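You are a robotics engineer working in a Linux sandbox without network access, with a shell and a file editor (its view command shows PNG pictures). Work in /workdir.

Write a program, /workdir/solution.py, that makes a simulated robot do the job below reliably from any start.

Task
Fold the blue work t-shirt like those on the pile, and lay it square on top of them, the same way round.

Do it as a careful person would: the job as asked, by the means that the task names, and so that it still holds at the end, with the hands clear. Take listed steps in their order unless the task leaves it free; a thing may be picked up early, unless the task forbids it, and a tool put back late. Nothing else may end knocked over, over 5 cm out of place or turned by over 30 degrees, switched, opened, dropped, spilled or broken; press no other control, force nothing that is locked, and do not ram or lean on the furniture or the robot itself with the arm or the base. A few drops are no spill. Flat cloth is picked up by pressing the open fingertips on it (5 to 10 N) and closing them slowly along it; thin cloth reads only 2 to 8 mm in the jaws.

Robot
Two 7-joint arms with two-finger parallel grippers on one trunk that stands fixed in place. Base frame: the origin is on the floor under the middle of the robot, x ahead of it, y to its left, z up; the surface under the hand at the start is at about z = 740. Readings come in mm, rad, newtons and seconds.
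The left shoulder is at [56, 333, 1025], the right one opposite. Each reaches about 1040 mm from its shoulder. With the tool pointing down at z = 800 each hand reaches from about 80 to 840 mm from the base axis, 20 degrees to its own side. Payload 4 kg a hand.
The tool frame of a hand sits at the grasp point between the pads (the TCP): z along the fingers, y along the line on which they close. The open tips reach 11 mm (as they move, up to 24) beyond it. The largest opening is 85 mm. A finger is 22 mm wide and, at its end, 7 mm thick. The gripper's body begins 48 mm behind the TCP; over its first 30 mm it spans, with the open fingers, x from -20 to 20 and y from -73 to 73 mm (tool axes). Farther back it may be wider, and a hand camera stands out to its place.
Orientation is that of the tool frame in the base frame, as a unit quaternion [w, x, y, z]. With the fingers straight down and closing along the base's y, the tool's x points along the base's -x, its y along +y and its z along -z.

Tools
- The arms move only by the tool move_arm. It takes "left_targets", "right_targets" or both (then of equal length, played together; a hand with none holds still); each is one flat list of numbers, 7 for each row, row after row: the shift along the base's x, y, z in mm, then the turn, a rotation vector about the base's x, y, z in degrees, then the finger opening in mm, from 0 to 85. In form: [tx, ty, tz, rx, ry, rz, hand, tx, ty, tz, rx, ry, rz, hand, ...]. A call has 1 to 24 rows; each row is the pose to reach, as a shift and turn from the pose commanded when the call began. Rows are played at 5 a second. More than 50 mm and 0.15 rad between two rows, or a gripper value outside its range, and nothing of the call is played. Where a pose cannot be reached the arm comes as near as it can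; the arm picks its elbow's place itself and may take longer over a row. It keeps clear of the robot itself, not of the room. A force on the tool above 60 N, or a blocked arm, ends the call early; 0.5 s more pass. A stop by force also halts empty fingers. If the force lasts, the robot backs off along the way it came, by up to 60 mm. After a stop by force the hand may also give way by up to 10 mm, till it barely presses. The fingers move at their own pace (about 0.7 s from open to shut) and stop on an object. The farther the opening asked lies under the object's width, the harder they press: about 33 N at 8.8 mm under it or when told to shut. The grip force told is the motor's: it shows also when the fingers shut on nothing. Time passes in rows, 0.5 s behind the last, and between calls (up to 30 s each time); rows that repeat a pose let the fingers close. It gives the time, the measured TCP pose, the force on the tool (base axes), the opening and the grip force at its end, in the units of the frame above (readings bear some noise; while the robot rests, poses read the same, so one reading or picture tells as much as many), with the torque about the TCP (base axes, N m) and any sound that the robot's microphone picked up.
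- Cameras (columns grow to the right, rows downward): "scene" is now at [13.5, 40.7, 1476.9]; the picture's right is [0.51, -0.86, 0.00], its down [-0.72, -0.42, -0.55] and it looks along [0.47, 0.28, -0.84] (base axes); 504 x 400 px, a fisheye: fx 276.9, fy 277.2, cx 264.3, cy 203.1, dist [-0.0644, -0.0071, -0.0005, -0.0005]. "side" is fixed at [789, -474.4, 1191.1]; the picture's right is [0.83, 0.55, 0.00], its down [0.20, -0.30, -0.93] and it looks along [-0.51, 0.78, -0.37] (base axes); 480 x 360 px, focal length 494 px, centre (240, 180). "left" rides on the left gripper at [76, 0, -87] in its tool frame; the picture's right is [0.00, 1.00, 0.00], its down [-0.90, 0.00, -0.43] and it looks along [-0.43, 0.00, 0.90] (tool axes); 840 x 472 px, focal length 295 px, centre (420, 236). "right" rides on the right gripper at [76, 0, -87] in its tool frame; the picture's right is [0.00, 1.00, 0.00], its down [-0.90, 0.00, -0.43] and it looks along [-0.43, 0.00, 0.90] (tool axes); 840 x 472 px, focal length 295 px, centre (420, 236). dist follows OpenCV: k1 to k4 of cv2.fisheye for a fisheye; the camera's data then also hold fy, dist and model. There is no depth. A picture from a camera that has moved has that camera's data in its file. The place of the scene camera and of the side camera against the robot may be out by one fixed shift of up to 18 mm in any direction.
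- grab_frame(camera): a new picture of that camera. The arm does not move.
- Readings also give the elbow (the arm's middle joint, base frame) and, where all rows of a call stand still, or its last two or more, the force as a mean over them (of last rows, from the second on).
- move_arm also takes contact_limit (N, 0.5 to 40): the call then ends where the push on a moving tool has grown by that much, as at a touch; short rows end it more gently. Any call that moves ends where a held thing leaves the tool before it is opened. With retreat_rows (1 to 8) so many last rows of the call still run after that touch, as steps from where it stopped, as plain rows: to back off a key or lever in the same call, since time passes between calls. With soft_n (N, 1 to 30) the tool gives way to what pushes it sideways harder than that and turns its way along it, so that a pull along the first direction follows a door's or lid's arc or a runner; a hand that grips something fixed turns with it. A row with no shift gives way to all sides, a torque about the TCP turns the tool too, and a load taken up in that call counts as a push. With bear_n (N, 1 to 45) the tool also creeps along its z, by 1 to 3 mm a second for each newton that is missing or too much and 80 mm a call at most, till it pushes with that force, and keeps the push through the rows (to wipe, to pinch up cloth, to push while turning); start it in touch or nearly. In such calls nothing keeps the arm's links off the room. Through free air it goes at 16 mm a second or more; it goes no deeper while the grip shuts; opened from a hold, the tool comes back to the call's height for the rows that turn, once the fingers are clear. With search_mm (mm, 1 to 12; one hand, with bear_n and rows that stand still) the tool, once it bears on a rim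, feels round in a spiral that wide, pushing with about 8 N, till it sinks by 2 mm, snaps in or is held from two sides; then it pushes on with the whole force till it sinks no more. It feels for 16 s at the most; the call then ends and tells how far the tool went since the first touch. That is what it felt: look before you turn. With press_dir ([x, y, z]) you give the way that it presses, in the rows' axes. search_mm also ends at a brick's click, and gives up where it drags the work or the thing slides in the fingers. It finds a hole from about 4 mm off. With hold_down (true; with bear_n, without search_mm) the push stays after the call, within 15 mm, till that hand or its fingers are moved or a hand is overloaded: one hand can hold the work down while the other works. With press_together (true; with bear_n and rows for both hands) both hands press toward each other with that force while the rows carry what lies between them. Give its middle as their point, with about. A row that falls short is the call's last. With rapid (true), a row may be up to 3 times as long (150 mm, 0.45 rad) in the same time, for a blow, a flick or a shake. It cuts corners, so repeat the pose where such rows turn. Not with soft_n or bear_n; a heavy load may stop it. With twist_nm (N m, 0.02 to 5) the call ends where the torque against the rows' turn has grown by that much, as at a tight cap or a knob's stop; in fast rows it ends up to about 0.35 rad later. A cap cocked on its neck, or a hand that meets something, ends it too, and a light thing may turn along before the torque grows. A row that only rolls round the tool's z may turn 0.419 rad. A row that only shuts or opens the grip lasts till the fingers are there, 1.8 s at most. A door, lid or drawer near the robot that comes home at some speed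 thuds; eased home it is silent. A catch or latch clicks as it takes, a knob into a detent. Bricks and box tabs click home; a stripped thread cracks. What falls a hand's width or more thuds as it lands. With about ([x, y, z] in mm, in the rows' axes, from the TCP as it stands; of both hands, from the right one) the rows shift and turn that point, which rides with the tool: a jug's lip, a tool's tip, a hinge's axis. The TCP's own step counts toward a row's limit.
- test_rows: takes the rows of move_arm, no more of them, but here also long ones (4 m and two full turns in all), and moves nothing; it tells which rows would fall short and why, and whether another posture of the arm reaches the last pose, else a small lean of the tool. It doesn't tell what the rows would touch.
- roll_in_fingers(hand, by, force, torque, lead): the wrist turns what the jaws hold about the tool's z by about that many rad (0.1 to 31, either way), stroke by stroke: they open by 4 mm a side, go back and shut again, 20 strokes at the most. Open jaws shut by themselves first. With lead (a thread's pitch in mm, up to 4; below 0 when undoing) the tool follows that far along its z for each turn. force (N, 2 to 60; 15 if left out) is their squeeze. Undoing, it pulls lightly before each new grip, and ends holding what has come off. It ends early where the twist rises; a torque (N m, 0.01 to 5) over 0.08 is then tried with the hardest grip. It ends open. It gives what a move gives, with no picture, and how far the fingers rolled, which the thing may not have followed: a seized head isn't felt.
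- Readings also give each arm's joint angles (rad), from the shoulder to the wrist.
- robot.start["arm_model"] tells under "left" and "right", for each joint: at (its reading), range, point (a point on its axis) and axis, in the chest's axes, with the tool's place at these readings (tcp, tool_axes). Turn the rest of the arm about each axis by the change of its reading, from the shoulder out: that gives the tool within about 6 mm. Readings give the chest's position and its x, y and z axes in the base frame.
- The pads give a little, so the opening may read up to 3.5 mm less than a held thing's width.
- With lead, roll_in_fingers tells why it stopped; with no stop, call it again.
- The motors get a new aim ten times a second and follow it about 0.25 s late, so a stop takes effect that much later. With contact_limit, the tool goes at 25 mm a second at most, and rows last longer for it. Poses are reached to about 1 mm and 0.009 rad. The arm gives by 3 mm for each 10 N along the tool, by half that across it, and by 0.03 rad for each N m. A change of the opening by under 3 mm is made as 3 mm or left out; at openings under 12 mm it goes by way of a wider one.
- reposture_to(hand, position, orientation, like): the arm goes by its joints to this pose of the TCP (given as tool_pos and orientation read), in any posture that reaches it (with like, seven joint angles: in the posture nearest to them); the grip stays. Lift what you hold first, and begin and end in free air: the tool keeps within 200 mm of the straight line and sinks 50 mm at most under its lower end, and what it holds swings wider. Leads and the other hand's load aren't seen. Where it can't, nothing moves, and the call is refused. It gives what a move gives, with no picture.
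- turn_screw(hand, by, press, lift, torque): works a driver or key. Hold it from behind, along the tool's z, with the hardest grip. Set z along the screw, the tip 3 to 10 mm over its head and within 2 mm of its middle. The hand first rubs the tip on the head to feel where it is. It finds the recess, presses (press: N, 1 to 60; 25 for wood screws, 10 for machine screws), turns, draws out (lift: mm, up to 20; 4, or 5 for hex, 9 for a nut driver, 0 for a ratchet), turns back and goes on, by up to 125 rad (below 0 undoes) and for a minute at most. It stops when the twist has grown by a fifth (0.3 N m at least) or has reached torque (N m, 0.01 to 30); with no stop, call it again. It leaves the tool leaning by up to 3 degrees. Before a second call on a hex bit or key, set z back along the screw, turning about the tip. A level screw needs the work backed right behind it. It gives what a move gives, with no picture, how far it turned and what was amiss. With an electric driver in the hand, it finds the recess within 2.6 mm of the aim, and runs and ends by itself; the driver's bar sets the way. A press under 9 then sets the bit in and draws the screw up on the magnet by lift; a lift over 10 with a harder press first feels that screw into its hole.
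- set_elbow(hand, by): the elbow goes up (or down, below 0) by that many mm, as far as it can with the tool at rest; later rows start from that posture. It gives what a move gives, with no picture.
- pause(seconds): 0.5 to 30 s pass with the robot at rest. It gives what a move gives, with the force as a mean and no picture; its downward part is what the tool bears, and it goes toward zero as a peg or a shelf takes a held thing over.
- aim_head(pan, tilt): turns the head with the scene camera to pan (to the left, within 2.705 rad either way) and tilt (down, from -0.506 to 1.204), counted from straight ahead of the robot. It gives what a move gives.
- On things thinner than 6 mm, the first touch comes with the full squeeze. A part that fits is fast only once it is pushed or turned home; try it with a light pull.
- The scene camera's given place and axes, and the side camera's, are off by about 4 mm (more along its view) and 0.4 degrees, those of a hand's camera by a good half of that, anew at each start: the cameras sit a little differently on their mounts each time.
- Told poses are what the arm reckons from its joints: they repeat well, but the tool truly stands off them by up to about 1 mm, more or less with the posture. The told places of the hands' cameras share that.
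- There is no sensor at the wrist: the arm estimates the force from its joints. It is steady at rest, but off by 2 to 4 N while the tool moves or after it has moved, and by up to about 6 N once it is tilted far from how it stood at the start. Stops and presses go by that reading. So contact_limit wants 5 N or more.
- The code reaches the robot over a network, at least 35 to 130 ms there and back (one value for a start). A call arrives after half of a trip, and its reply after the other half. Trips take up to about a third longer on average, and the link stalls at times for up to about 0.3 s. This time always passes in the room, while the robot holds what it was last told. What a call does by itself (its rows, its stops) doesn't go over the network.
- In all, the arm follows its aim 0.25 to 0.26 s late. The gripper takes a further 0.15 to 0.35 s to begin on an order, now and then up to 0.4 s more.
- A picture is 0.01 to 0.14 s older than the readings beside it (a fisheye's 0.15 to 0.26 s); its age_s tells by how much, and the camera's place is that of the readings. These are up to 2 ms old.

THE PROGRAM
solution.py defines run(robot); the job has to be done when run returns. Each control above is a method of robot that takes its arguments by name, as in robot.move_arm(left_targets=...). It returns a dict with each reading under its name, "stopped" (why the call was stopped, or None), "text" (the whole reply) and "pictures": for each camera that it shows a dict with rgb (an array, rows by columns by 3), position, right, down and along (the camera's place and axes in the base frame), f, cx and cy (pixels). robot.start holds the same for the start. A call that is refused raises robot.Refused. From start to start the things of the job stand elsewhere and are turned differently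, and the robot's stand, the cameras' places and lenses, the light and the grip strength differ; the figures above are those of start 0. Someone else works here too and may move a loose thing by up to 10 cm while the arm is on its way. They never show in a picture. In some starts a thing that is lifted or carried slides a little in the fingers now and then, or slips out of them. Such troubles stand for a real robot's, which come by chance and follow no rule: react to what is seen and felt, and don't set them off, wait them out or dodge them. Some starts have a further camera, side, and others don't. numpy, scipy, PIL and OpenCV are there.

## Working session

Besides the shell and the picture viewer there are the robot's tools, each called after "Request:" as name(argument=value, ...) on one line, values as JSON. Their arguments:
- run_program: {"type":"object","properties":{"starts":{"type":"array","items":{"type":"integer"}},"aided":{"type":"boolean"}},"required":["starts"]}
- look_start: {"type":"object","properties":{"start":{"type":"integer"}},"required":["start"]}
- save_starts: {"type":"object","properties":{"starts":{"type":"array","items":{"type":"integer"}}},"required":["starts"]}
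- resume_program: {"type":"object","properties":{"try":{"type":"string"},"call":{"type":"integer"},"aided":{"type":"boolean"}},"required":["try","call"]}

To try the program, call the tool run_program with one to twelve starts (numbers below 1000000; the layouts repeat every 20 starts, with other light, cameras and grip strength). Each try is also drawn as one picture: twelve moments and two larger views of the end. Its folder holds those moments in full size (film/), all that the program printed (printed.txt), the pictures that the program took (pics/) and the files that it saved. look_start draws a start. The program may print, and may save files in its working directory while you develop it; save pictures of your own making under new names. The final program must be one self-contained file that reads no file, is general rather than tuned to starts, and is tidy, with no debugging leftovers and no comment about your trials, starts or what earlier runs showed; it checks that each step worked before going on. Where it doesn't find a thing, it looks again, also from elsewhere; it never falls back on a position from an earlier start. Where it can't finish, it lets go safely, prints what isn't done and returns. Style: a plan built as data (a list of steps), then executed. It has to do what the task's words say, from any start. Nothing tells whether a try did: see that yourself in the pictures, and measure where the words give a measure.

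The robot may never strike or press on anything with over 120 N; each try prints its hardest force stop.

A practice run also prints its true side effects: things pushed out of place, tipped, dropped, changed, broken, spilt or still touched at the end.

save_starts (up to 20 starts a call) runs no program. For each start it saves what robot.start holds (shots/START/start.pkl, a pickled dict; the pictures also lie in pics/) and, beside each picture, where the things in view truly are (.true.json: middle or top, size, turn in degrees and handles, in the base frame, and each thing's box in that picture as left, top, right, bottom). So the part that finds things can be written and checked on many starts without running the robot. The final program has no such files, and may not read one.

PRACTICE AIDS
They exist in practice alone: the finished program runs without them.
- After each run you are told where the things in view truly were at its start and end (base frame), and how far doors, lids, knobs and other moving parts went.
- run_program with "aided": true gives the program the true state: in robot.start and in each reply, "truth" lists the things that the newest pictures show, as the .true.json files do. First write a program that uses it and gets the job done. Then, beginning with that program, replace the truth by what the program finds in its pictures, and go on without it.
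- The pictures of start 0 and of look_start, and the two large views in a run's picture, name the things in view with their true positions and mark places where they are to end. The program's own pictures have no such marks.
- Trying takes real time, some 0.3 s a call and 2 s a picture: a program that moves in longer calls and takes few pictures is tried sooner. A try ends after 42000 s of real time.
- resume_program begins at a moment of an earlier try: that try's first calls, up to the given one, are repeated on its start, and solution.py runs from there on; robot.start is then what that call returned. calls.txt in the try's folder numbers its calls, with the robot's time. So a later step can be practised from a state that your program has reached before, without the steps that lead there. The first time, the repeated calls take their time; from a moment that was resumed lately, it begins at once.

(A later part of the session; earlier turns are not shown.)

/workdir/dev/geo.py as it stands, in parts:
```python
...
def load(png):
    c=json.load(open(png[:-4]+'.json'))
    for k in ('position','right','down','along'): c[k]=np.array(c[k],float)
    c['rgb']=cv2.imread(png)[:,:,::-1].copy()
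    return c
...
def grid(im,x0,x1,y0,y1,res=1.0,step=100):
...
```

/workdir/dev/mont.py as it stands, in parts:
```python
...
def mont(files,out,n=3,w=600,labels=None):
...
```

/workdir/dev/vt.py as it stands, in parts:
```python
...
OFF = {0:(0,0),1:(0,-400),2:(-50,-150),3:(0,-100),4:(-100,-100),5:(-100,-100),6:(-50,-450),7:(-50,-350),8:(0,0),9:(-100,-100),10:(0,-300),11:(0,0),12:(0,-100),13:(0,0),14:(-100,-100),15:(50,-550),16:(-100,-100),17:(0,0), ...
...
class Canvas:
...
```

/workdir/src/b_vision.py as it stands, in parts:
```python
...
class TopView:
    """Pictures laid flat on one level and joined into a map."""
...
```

```bash
cd /workdir; cat > dev/lg.sh <<'EOF'
#!/bin/bash
r=$1; shift
for k in "$@"; do echo "== $k"; sed -E 's/real [0-9]+ //; s/F \[[^]]*\] //g' /workdir/runs/${r}_start$k/log.txt | grep -vE "take_pictures|\.release\]|set_down\] " | sed -E "s/'own_corners'/oc/; s/'//g" | cut -c1-230; done
EOF
bash dev/lg.sh 018 40 52 59 41
```

```text
== 40
layout 0 None
step: find the pile, the shirt and the free table
1 [survey.unwind] t 10.8  | l [389, 607, 1100] lean 0 w 85.1 g 0.0
2 [survey.unwind] t 21.5  | r [377, 70, 1203] lean 10 w 85.1 g 0.0
     truth {centre: [571, 43, 777], top_z: 848, oc: [[466, 22, 742], [571, 77, 742], [502, 172, 741], [513, -3, 741]], neck: [696, 124, 742]} pic 6
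9 [set_down.touch_down] t 32.6 TOUCH | r [458, -356, 780] lean 0 w 35.9 g 0.1
10 [survey.feel_height] t 33.3  | r [458, -356, 778] lean 0 w 36.3 g 0.6
     truth {centre: [571, 43, 777], top_z: 848, oc: [[466, 22, 742], [571, 77, 742], [502, 172, 741], [513, -3, 741]], neck: [696, 124, 742]} pic 14
     truth {centre: [571, 43, 777], top_z: 848, oc: [[466, 22, 742], [571, 77, 742], [502, 172, 741], [513, -3, 741]], neck: [696, 124, 742]} pic 18
21 [set_down.touch_down] t 51.5 TOUCH | r [441, 306, 742] lean 12 w 36.3 g 0.8
22 [survey.feel_height] t 52.3  | r [441, 306, 742] lean 12 w 36.6 g 0.9
     truth {centre: [571, 43, 777], top_z: 848, oc: [[466, 22, 742], [571, 77, 742], [502, 172, 741], [513, -3, 741]], neck: [696, 124, 742]} pic 26
step: open the shirt by its sleeves
31 [set_down.touch_down] t 66.0 TOUCH | l [520, 163, 743] lean 0 w 40.3 g 0.4
32 [set_down.touch_down] t 67.9 TOUCH | r [462, -35, 743] lean 0 w 40.0 g 0.2
33 [open_by_sleeves.pinch] t 70.4  | l [521, 161, 744] lean 1 w 3.7 g 33.1 | r [461, -34, 744] lean 0 w 3.7 g 32.8
34 [run.open_by_sleeves] t 76.6  | l [526, 425, 1065] lean 1 w 3.7 g 32.6 | r [529, -120, 1031] lean 0 w 3.7 g 32.6
35 [run.open_by_sleeves] t 79.7  | l [673, 334, 767] lean 1 w 3.7 g 32.5 | r [683, -129, 826] lean 0 w 3.7 g 32.9
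     truth {centre: [607, 102, 753], top_z: 800, oc: [[354, -94, 742], [399, 299, 742], [652, 343, 760], [665, -160, 741]], neck: [697, 156, 742]} pic 41
step: lay it out face down
46 [set_down.touch_down] t 95.0 TOUCH | l [413, 324, 747] lean 0 w 36.6 g 0.3
47 [set_down.touch_down] t 96.6 TOUCH | r [373, -75, 743] lean 0 w 35.9 g 0.3
48 [lay_face_down.pinch] t 102.2  | l [414, 324, 748] lean 0 w 0.7 g 1.3 | r [374, -74, 744] lean 0 w 3.7 g 13.7
49 [lay_face_down.pinch] t 103.7  | l [414, 324, 748] lean 0 w 11.5 g 0.1 | r [374, -74, 745] lean 0 w 11.5 g 0.2
50 [lay_face_down.pinch] t 105.1  | l [414, 324, 748] lean 0 w 0.0 g 26.5 | r [374, -74, 745] lean 0 w 3.3 g 32.6
51 [lay_face_down.pinch] t 107.2  | l [413, 323, 747] lean 0 w 35.9 g 0.0
54 [set_down.touch_down] t 111.4 TOUCH | l [417, 314, 748] lean 0 w 35.9 g 0.2
55 [lay_face_down.pinch] t 117.0  | l [417, 314, 748] lean 0 w 1.5 g 0.7
56 [lay_face_down.pinch] t 119.0  | l [417, 314, 749] lean 1 w 12.6 g 0.1
57 [lay_face_down.pinch] t 124.5  | l [417, 314, 749] lean 0 w 0.0 g 0.6
58 [lay_face_down.pinch] t 125.7  | l [417, 314, 749] lean 0 w 35.9 g 0.1
61 [set_down.touch_down] t 130.1 TOUCH | l [424, 308, 747] lean 0 w 36.3 g 0.5
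62 [lay_face_down.pinch] t 135.6  | l [424, 307, 747] lean 0 w 1.5 g 7.1
63 [lay_face_down.pinch] t 137.7  | l [424, 307, 749] lean 0 w 11.5 g 0.1
64 [lay_face_down.pinch] t 143.3  | l [424, 307, 748] lean 0 w 1.9 g 1.7
65 [lay_face_down.carry] t 148.9  | l [966, 199, 1425] lean 93 w 0.0 g 26.5 | r [932, -198, 1428] lean 85 w 3.3 g 33.6
trouble: the cloth slipped from the left hand
67 [run.let_go] t 154.5  | r [544, 124, 847] lean 0 w 3.3 g 33.3
68 [run.let_go] t 155.3  | r [545, 125, 807] lean 0 w 3.3 g 32.6
69 [run.let_go] t 156.7  | l [966, 199, 1425] lean 93 w 40.0 g 0.1 | r [544, 124, 804] lean 0 w 40.0 g 0.1
70 [run.let_go] t 159.1  | l [694, 199, 1425] lean 56 w 40.0 g 0.1 | r [544, 124, 863] lean 0 w 40.0 g 0.0
step: lay it out face down
     truth {centre: [551, 137, 774], top_z: 857, oc: [[522, 94, 841], [508, 71, 743], [650, 111, 741], [538, 129, 759]], neck: [568, 99, 746]} pic 74
trouble: the hem does not lie open
75 [run.let_go] t 167.1  | l [390, 607, 1098] lean 0 w 40.0 g 0.0 | r [476, 65, 1237] lean 28 w 40.0 g 0.0
76 [run.let_go] t 168.3  | l [390, 608, 1098] lean 0 w 40.0 g 0.1 | r [476, 64, 1237] lean 19 w 40.0 g 0.0
not done: lay it out face down; fold in the sleeves; stretch it out; fold in the corners of the hem; straighten the sides; fold it in half; turn it on the table; bring the pile within reach; lay the shirt on the pile; put the pile
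== 52
layout 5 None
step: find the pile, the shirt and the free table
1 [survey.unwind] t 6.2  | l [389, 607, 1100] lean 0 w 85.3 g 0.1
2 [survey.unwind] t 16.4  | r [378, -22, 1203] lean 10 w 85.3 g 0.1
     truth {centre: [497, 15, 777], top_z: 848, oc: [[391, 18, 742], [505, 48, 742], [459, 156, 741], [430, -17, 741]], neck: [637, 66, 742]} pic 6
9 [set_down.touch_down] t 28.4 TOUCH | r [458, -462, 779] lean 0 w 36.3 g 0.0
10 [survey.feel_height] t 29.1  | r [459, -462, 778] lean 0 w 36.3 g 0.1
     truth {centre: [497, 15, 777], top_z: 848, oc: [[391, 18, 742], [505, 48, 742], [459, 156, 741], [430, -17, 741]], neck: [637, 66, 742]} pic 14
     truth {centre: [497, 15, 777], top_z: 848, oc: [[391, 18, 742], [505, 48, 742], [459, 156, 741], [430, -17, 741]], neck: [637, 66, 742]} pic 18
21 [set_down.touch_down] t 45.6 TOUCH | r [576, -190, 741] lean 0 w 36.3 g 0.3
22 [survey.feel_height] t 46.4  | r [576, -190, 741] lean 0 w 36.3 g 0.4
     truth {centre: [497, 15, 777], top_z: 848, oc: [[391, 18, 742], [505, 48, 742], [459, 156, 741], [430, -17, 741]], neck: [637, 66, 742]} pic 26
step: open the shirt by its sleeves
31 [set_down.touch_down] t 60.9 TOUCH | l [474, 142, 743] lean 0 w 39.9 g 0.1
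32 [set_down.touch_down] t 62.6 TOUCH | r [371, -40, 743] lean 0 w 40.3 g 0.1
33 [open_by_sleeves.pinch] t 68.2  | l [475, 141, 744] lean 1 w 4.4 g 13.2 | r [371, -39, 744] lean 1 w 3.1 g 38.1
34 [open_by_sleeves.pinch] t 69.6  | l [475, 141, 745] lean 1 w 12.0 g 0.1
35 [open_by_sleeves.pinch] t 75.1  | l [475, 141, 745] lean 1 w 4.4 g 8.0
36 [run.open_by_sleeves] t 81.3  | l [598, 312, 1005] lean 0 w 4.4 g 7.9 | r [598, -221, 977] lean 0 w 3.1 g 36.9
37 [run.open_by_sleeves] t 84.0  | l [678, 241, 765] lean 0 w 4.4 g 7.5 | r [688, -221, 826] lean 0 w 3.1 g 37.8
     truth {centre: [625, 8, 753], top_z: 795, oc: [[405, -201, 742], [363, 226, 742], [664, 260, 744], [697, -232, 741]], neck: [674, 55, 741]} pic 43
trouble: the hem does not lie open
44 [run.let_go] t 94.2  | l [388, 608, 1096] lean 0 w 40.3 g 0.0 | r [476, -29, 1234] lean 28 w 39.7 g 0.1
45 [run.let_go] t 95.3  | l [388, 608, 1096] lean 0 w 40.3 g 0.2 | r [477, -29, 1235] lean 14 w 39.7 g 0.0
step: open the shirt by its sleeves
     truth {centre: [625, 8, 753], top_z: 795, oc: [[405, -201, 742], [363, 226, 742], [664, 260, 744], [697, -232, 741]], neck: [674, 55, 741]} pic 49
54 [set_down.touch_down] t 106.3 TOUCH | l [376, 221, 744] lean 0 w 40.3 g 0.2
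55 [set_down.touch_down] t 108.0 TOUCH | r [404, -189, 743] lean 0 w 40.3 g 0.2
56 [open_by_sleeves.pinch] t 110.3  | l [377, 219, 745] lean 0 w 3.1 g 37.7 | r [405, -188, 744] lean 0 w 2.7 g 37.6
57 [run.open_by_sleeves] t 115.8  | l [617, 285, 977] lean 1 w 3.1 g 38.2 | r [619, -211, 960] lean 1 w 3.1 g 37.3
58 [run.open_by_sleeves] t 117.7  | l [678, 240, 770] lean 0 w 3.1 g 37.3 | r [688, -218, 829] lean 0 w 2.7 g 37.7
     truth {centre: [513, 75, 752], top_z: 790, oc: [[625, -209, 750], [654, 240, 747], [373, 342, 744], [378, -115, 741]], neck: [540, 131, 742]} pic 64
trouble: the hem does not lie open
65 [run.let_go] t 128.2  | l [388, 607, 1098] lean 1 w 40.3 g 0.1 | r [477, -29, 1236] lean 28 w 39.7 g 0.1
66 [run.let_go] t 130.2  | l [388, 607, 1097] lean 1 w 40.3 g 0.0 | r [476, -28, 1235] lean 14 w 39.7 g 0.0
not done: open the shirt by its sleeves; lay it out face down; fold in the sleeves; stretch it out; fold in the corners of the hem; straighten the sides; fold it in half; turn it on the table; bring the pile within reach; lay the 
== 59
layout 10 None
step: find the pile, the shirt and the free table
1 [survey.unwind] t 5.4  | l [389, 607, 1100] lean 0 w 85.3 g 0.1
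2 [survey.unwind] t 12.9  | r [378, -308, 1203] lean 10 w 85.3 g 0.0
     truth {centre: [469, -403, 777], top_z: 848, oc: [[364, -421, 742], [470, -369, 742], [404, -272, 741], [410, -448, 741]], neck: [596, -325, 742]} pic 6
9 [set_down.touch_down] t 25.3 TOUCH | r [352, -816, 779] lean 0 w 35.6 g 0.1
10 [survey.feel_height] t 26.0  | r [352, -816, 779] lean 0 w 35.6 g 0.2
     truth {centre: [469, -403, 777], top_z: 848, oc: [[364, -421, 742], [470, -369, 742], [404, -272, 741], [410, -448, 741]], neck: [596, -325, 742]} pic 14
     truth {centre: [469, -403, 777], top_z: 848, oc: [[364, -421, 742], [470, -369, 742], [404, -272, 741], [410, -448, 741]], neck: [596, -325, 742]} pic 18
21 [set_down.touch_down] t 43.2 TOUCH | r [335, -149, 741] lean 0 w 35.6 g 0.1
22 [survey.feel_height] t 43.9  | r [335, -149, 741] lean 0 w 35.6 g 0.1
     truth {centre: [469, -403, 777], top_z: 848, oc: [[364, -421, 742], [470, -369, 742], [404, -272, 741], [410, -448, 741]], neck: [596, -325, 742]} pic 26
step: open the shirt by its sleeves
31 [set_down.touch_down] t 58.3 TOUCH | l [415, -287, 744] lean 0 w 40.0 g 0.2
32 [set_down.touch_down] t 60.0 TOUCH | r [348, -486, 743] lean 0 w 40.3 g 0.3
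33 [open_by_sleeves.pinch] t 62.3  | l [415, -289, 746] lean 1 w 3.9 g 34.3 | r [349, -486, 744] lean 0 w 3.1 g 33.4
34 [run.open_by_sleeves] t 68.5  | l [428, -31, 1061] lean 0 w 3.9 g 34.2 | r [427, -575, 1032] lean 0 w 3.1 g 33.8
35 [run.open_by_sleeves] t 71.6  | l [575, -120, 763] lean 0 w 3.9 g 34.2 | r [582, -583, 828] lean 0 w 3.1 g 33.9
     truth {centre: [512, -345, 755], top_z: 801, oc: [[291, -532, 754], [289, -106, 753], [561, -108, 745], [567, -618, 741]], neck: [533, -287, 742]} pic 41
trouble: the hem does not lie open
42 [run.let_go] t 83.4  | l [389, 608, 1095] lean 0 w 40.0 g 0.1 | r [476, -391, 1235] lean 28 w 40.3 g 0.0
43 [run.let_go] t 84.7  | l [389, 608, 1095] lean 0 w 40.0 g 0.0 | r [475, -391, 1235] lean 10 w 40.3 g 0.1
step: open the shirt by its sleeves
     truth {centre: [512, -345, 755], top_z: 801, oc: [[291, -532, 754], [289, -106, 753], [561, -108, 745], [567, -618, 741]], neck: [533, -287, 742]} pic 47
52 [set_down.touch_down] t 96.8 TOUCH | l [290, -129, 744] lean 0 w 40.0 g 0.0
53 [set_down.touch_down] t 98.4 TOUCH | r [294, -523, 743] lean 0 w 40.0 g 0.2
54 [open_by_sleeves.pinch] t 104.0  | l [290, -131, 746] lean 0 w 4.4 g 9.4 | r [294, -523, 744] lean 0 w 3.1 g 33.4
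55 [open_by_sleeves.pinch] t 105.5  | l [290, -131, 746] lean 0 w 12.0 g 0.0
56 [open_by_sleeves.pinch] t 107.1  | l [290, -132, 747] lean 1 w 3.1 g 33.4
57 [run.open_by_sleeves] t 112.5  | l [491, -58, 1009] lean 1 w 3.6 g 33.7 | r [496, -573, 977] lean 1 w 3.1 g 33.4
58 [run.open_by_sleeves] t 114.4  | l [574, -121, 769] lean 0 w 3.1 g 33.6 | r [585, -582, 826] lean 0 w 3.1 g 33.6
     truth {centre: [411, -285, 751], top_z: 787, oc: [[574, -609, 767], [544, -170, 746], [242, -60, 749], [257, -450, 747]], neck: [419, -211, 742]} pic 64
trouble: the hem does not lie open
65 [run.let_go] t 125.5  | l [389, 609, 1097] lean 0 w 40.3 g 0.0 | r [476, -391, 1234] lean 28 w 40.0 g 0.1
66 [run.let_go] t 126.6  | l [389, 609, 1097] lean 0 w 40.3 g 0.1 | r [475, -391, 1234] lean 10 w 40.0 g 0.1
not done: open the shirt by its sleeves; lay it out face down; fold in the sleeves; stretch it out; fold in the corners of the hem; straighten the sides; fold it in half; turn it on the table; bring the pile within reach; lay the 
== 41
layout 10 None
step: find the pile, the shirt and the free table
1 [survey.unwind] t 5.0  | l [389, 606, 1100] lean 0 w 85.3 g 0.2
2 [survey.unwind] t 12.4  | r [377, -274, 1203] lean 10 w 85.3 g 0.2
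     truth {centre: [607, -283, 777], top_z: 848, oc: [[515, -336, 742], [596, -250, 742], [500, -183, 741], [567, -345, 741]], neck: [699, -166, 742]} pic 6
9 [set_down.touch_down] t 24.6 TOUCH | r [461, -759, 780] lean 0 w 35.9 g 0.4
10 [survey.feel_height] t 25.4  | r [460, -759, 780] lean 0 w 35.9 g 0.1
     truth {centre: [607, -283, 777], top_z: 848, oc: [[515, -336, 742], [596, -250, 742], [500, -183, 741], [567, -345, 741]], neck: [699, -166, 742]} pic 14
     truth {centre: [607, -283, 777], top_z: 848, oc: [[515, -336, 742], [596, -250, 742], [500, -183, 741], [567, -345, 741]], neck: [699, -166, 742]} pic 18
21 [set_down.touch_down] t 42.8 TOUCH | r [428, -66, 742] lean 0 w 36.5 g 0.1
22 [survey.feel_height] t 43.5  | r [428, -66, 742] lean 0 w 36.5 g 0.0
     truth {centre: [607, -283, 777], top_z: 848, oc: [[515, -336, 742], [596, -250, 742], [500, -183, 741], [567, -345, 741]], neck: [699, -166, 742]} pic 26
step: open the shirt by its sleeves
31 [set_down.touch_down] t 58.1 TOUCH | l [518, -188, 744] lean 0 w 39.2 g 0.4
32 [set_down.touch_down] t 59.7 TOUCH | r [529, -392, 745] lean 0 w 40.0 g 0.0
33 [open_by_sleeves.pinch] t 61.9  | l [519, -188, 745] lean 0 w 3.5 g 40.8 | r [529, -392, 746] lean 1 w 3.2 g 40.8
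34 [run.open_by_sleeves] t 68.0  | l [563, 20, 1035] lean 0 w 3.5 g 40.2 | r [564, -517, 1004] lean 0 w 3.2 g 40.9
35 [run.open_by_sleeves] t 70.9  | l [677, -60, 765] lean 6 w 3.5 g 41.2 | r [687, -523, 826] lean 0 w 3.2 g 40.2
     truth {centre: [620, -288, 755], top_z: 820, oc: [[383, -474, 742], [358, -43, 742], [654, -45, 745], [682, -545, 741]], neck: [624, -227, 742]} pic 41
step: lay it out face down
46 [set_down.touch_down] t 89.5 TOUCH | l [376, -62, 744] lean 0 w 36.7 g 0.0
47 [set_down.touch_down] t 91.0 TOUCH | r [406, -462, 747] lean 1 w 35.9 g 0.0
48 [lay_face_down.pinch] t 93.3  | l [377, -64, 745] lean 0 w 1.9 g 41.1 | r [406, -463, 747] lean 1 w 4.1 g 41.2
49 [lay_face_down.carry] t 98.7  | l [762, -68, 1423] lean 73 w 1.6 g 40.9 | r [761, -467, 1424] lean 62 w 4.1 g 40.8
51 [lay_face_down.carry] t 104.2  | l [353, -68, 779] lean 0 w 1.6 g 40.9 | r [353, -467, 780] lean 0 w 3.5 g 40.7
52 [lay_face_down.carry] t 104.9  | l [328, -68, 754] lean 0 w 1.6 g 41.0 | r [327, -467, 755] lean 0 w 3.5 g 40.8
     truth {centre: [544, -277, 750], top_z: 786, oc: [[307, -479, 743], [304, -47, 751], [698, -68, 741], [602, -470, 741]], neck: [786, -306, 742]} pic 58
step: fold in the sleeves
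63 [set_down.touch_down] t 122.6 TOUCH | l [634, -43, 744] lean 0 w 36.7 g 0.2
64 [set_down.touch_down] t 124.2 TOUCH | r [651, -494, 746] lean 0 w 35.9 g 0.3
65 [fold_in.pinch] t 129.8  | l [636, -43, 745] lean 0 w 5.9 g 5.6 | r [652, -494, 747] lean 0 w 5.7 g 7.2
66 [fold_in.pinch] t 132.5  | l [635, -43, 746] lean 0 w 11.9 g 0.1 | r [652, -494, 748] lean 0 w 12.4 g 0.2
67 [fold_in.pinch] t 138.1  | l [635, -43, 746] lean 0 w 4.3 g 40.6 | r [652, -494, 748] lean 0 w 5.1 g 7.6
68 [fold_in.fold_over] t 140.2  | l [638, -165, 756] lean 11 w 4.3 g 41.0
71 [fold_sleeves.fold_in] t 144.6  | l [630, -16, 886] lean 0 w 34.3 g 0.2
72 [fold_in.fold_over] t 147.5  | r [641, -299, 757] lean 0 w 5.1 g 9.0
75 [fold_sleeves.fold_in] t 151.2  | r [649, -449, 888] lean 1 w 34.3 g 0.1
     truth {centre: [551, -267, 754], top_z: 787, oc: [[310, -480, 742], [343, -33, 749], [681, -115, 750], [648, -350, 769]], neck: [792, -299, 742]} pic 79
step: stretch it out
83 [set_down.touch_down] t 164.5 TOUCH | r [730, -249, 733] lean 0 w 85.3 g 0.2
84 [stretch_out.slide] t 167.5  | r [906, -242, 739] lean 27 w 85.6 g 0.1
85 [stretch_out.slide] t 168.4  | r [905, -243, 822] lean 28 w 85.3 g 0.0
     truth {centre: [697, -258, 753], top_z: 791, oc: [[462, -469, 742], [462, -40, 749], [753, -93, 742], [811, -348, 766]], neck: [953, -288, 742]} pic 89
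step: fold in the corners of the hem
trouble: the collar does not lie open
90 [run.let_go] t 176.1  | l [388, 606, 1095] lean 0 w 40.5 g 0.1 | r [476, -329, 1230] lean 28 w 40.0 g 0.0
91 [run.let_go] t 177.3  | l [388, 606, 1095] lean 0 w 40.5 g 0.0 | r [476, -329, 1230] lean 10 w 40.0 g 0.1
step: lay it out face down
     truth {centre: [697, -258, 753], top_z: 791, oc: [[462, -469, 742], [462, -40, 749], [753, -93, 742], [811, -348, 766]], neck: [953, -288, 742]} pic 95
100 [set_down.touch_down] t 187.6 TOUCH | l [487, -63, 744] lean 0 w 35.6 g 0.4
101 [set_down.touch_down] t 189.0 TOUCH | r [487, -454, 744] lean 0 w 35.6 g 0.1
102 [lay_face_down.pinch] t 191.4  | l [488, -64, 744] lean 0 w 2.4 g 39.1 | r [488, -455, 745] lean 0 w 4.1 g 38.6
103 [lay_face_down.carry] t 196.8  | l [762, -72, 1423] lean 73 w 2.4 g 38.7 | r [761, -463, 1423] lean 62 w 3.5 g 37.9
105 [lay_face_down.carry] t 202.4  | l [353, -72, 779] lean 0 w 2.4 g 39.0 | r [353, -463, 780] lean 0 w 3.5 g 38.0
106 [lay_face_down.carry] t 203.3  | l [327, -72, 753] lean 0 w 2.4 g 38.8 | r [327, -463, 753] lean 0 w 3.5 g 37.9
     truth {centre: [538, -266, 748], top_z: 786, oc: [[306, -483, 742], [302, -64, 749], [641, -44, 741], [630, -465, 741]], neck: [797, -271, 742]} pic 112
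trouble: the collar does not lie open
113 [run.let_go] t 214.7  | l [388, 608, 1096] lean 1 w 40.5 g 0.0 | r [474, -327, 1234] lean 28 w 40.0 g 0.0
114 [run.let_go] t 215.8  | l [388, 607, 1096] lean 1 w 40.5 g 0.1 | r [474, -327, 1233] lean 10 w 40.0 g 0.0
step: lay it out face down
     truth {centre: [538, -266, 748], top_z: 786, oc: [[306, -483, 742], [302, -64, 749], [641, -44, 741], [630, -465, 741]], neck: [797, -271, 742]} pic 118
trouble: the hem does not lie open
119 [run.let_go] t 220.2  | l [388, 608, 1096] lean 1 w 40.5 g 0.0 | r [474, -328, 1234] lean 28 w 40.5 g 0.1
120 [run.let_go] t 221.4  | l [388, 608, 1096] lean 1 w 40.5 g 0.0 | r [474, -327, 1234] lean 10 w 40.5 g 0.1
not done: lay it out face down; fold in the sleeves; stretch it out; fold in the corners of the hem; straighten the sides; fold it in half; turn it on the table; bring the pile within reach; lay the shirt on the pile; put the pile
```

```bash
cd /workdir; cat > dev/looks.py <<'EOF'
# usage: looks.py RUN cols width start[:from[:to]]...   mosaics of each look, in the T frame
exec(open('/workdir/dev/vt.py').read())
def looks(run,k):
    fs=[f for f in sorted(glob.glob(f'/workdir/runs/{run}_start{k}/pics/*_right.json')) if '/000_' not in f]
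    fs=[f for f in fs if json.load(open(f))['position'][2]>1290]
    return [(fs[i].split('/')[-1][:3],[geo.load(f[:-5]+'.png') for f in fs[i:i+2]]) for i in range(0,len(fs)-1,2)]
if __name__=='__main__':
    run,n,w=sys.argv[1],int(sys.argv[2]),int(sys.argv[3]); ims=[];lab=[]
    for a in sys.argv[4:]:
        a=[int(x) for x in a.split(':')]; k=a[0]; dx,dy=OFF[k%20]
        for name,P in looks(run,k)[(a[1] if len(a)>1 else 4):(a[2] if len(a)>2 else None)]:
            pile=P[0]['position'][1]-dy<-100 and OFF[k%20][1]>-560 and abs(P[0]['position'][1]-70)>5
            y=P[0]['position'][1]-dy if pile else 85
            v=TopView(P,790 if pile else 745); c=Canvas(v.rgb,250+dx,1010+dx,y-400+dy,y+400+dy,1.0,0.7)
            ims.append(geo.grid(c.im[:,:,::-1],250,1010,y-400,y+400,1.0)); lab.append(f'{k}:{name}')
    mont(ims,'/workdir/v/m.png',n,w,lab)
EOF
python3 dev/looks.py 018 5 380 40 52 59 41
```

```text
(no output)
```

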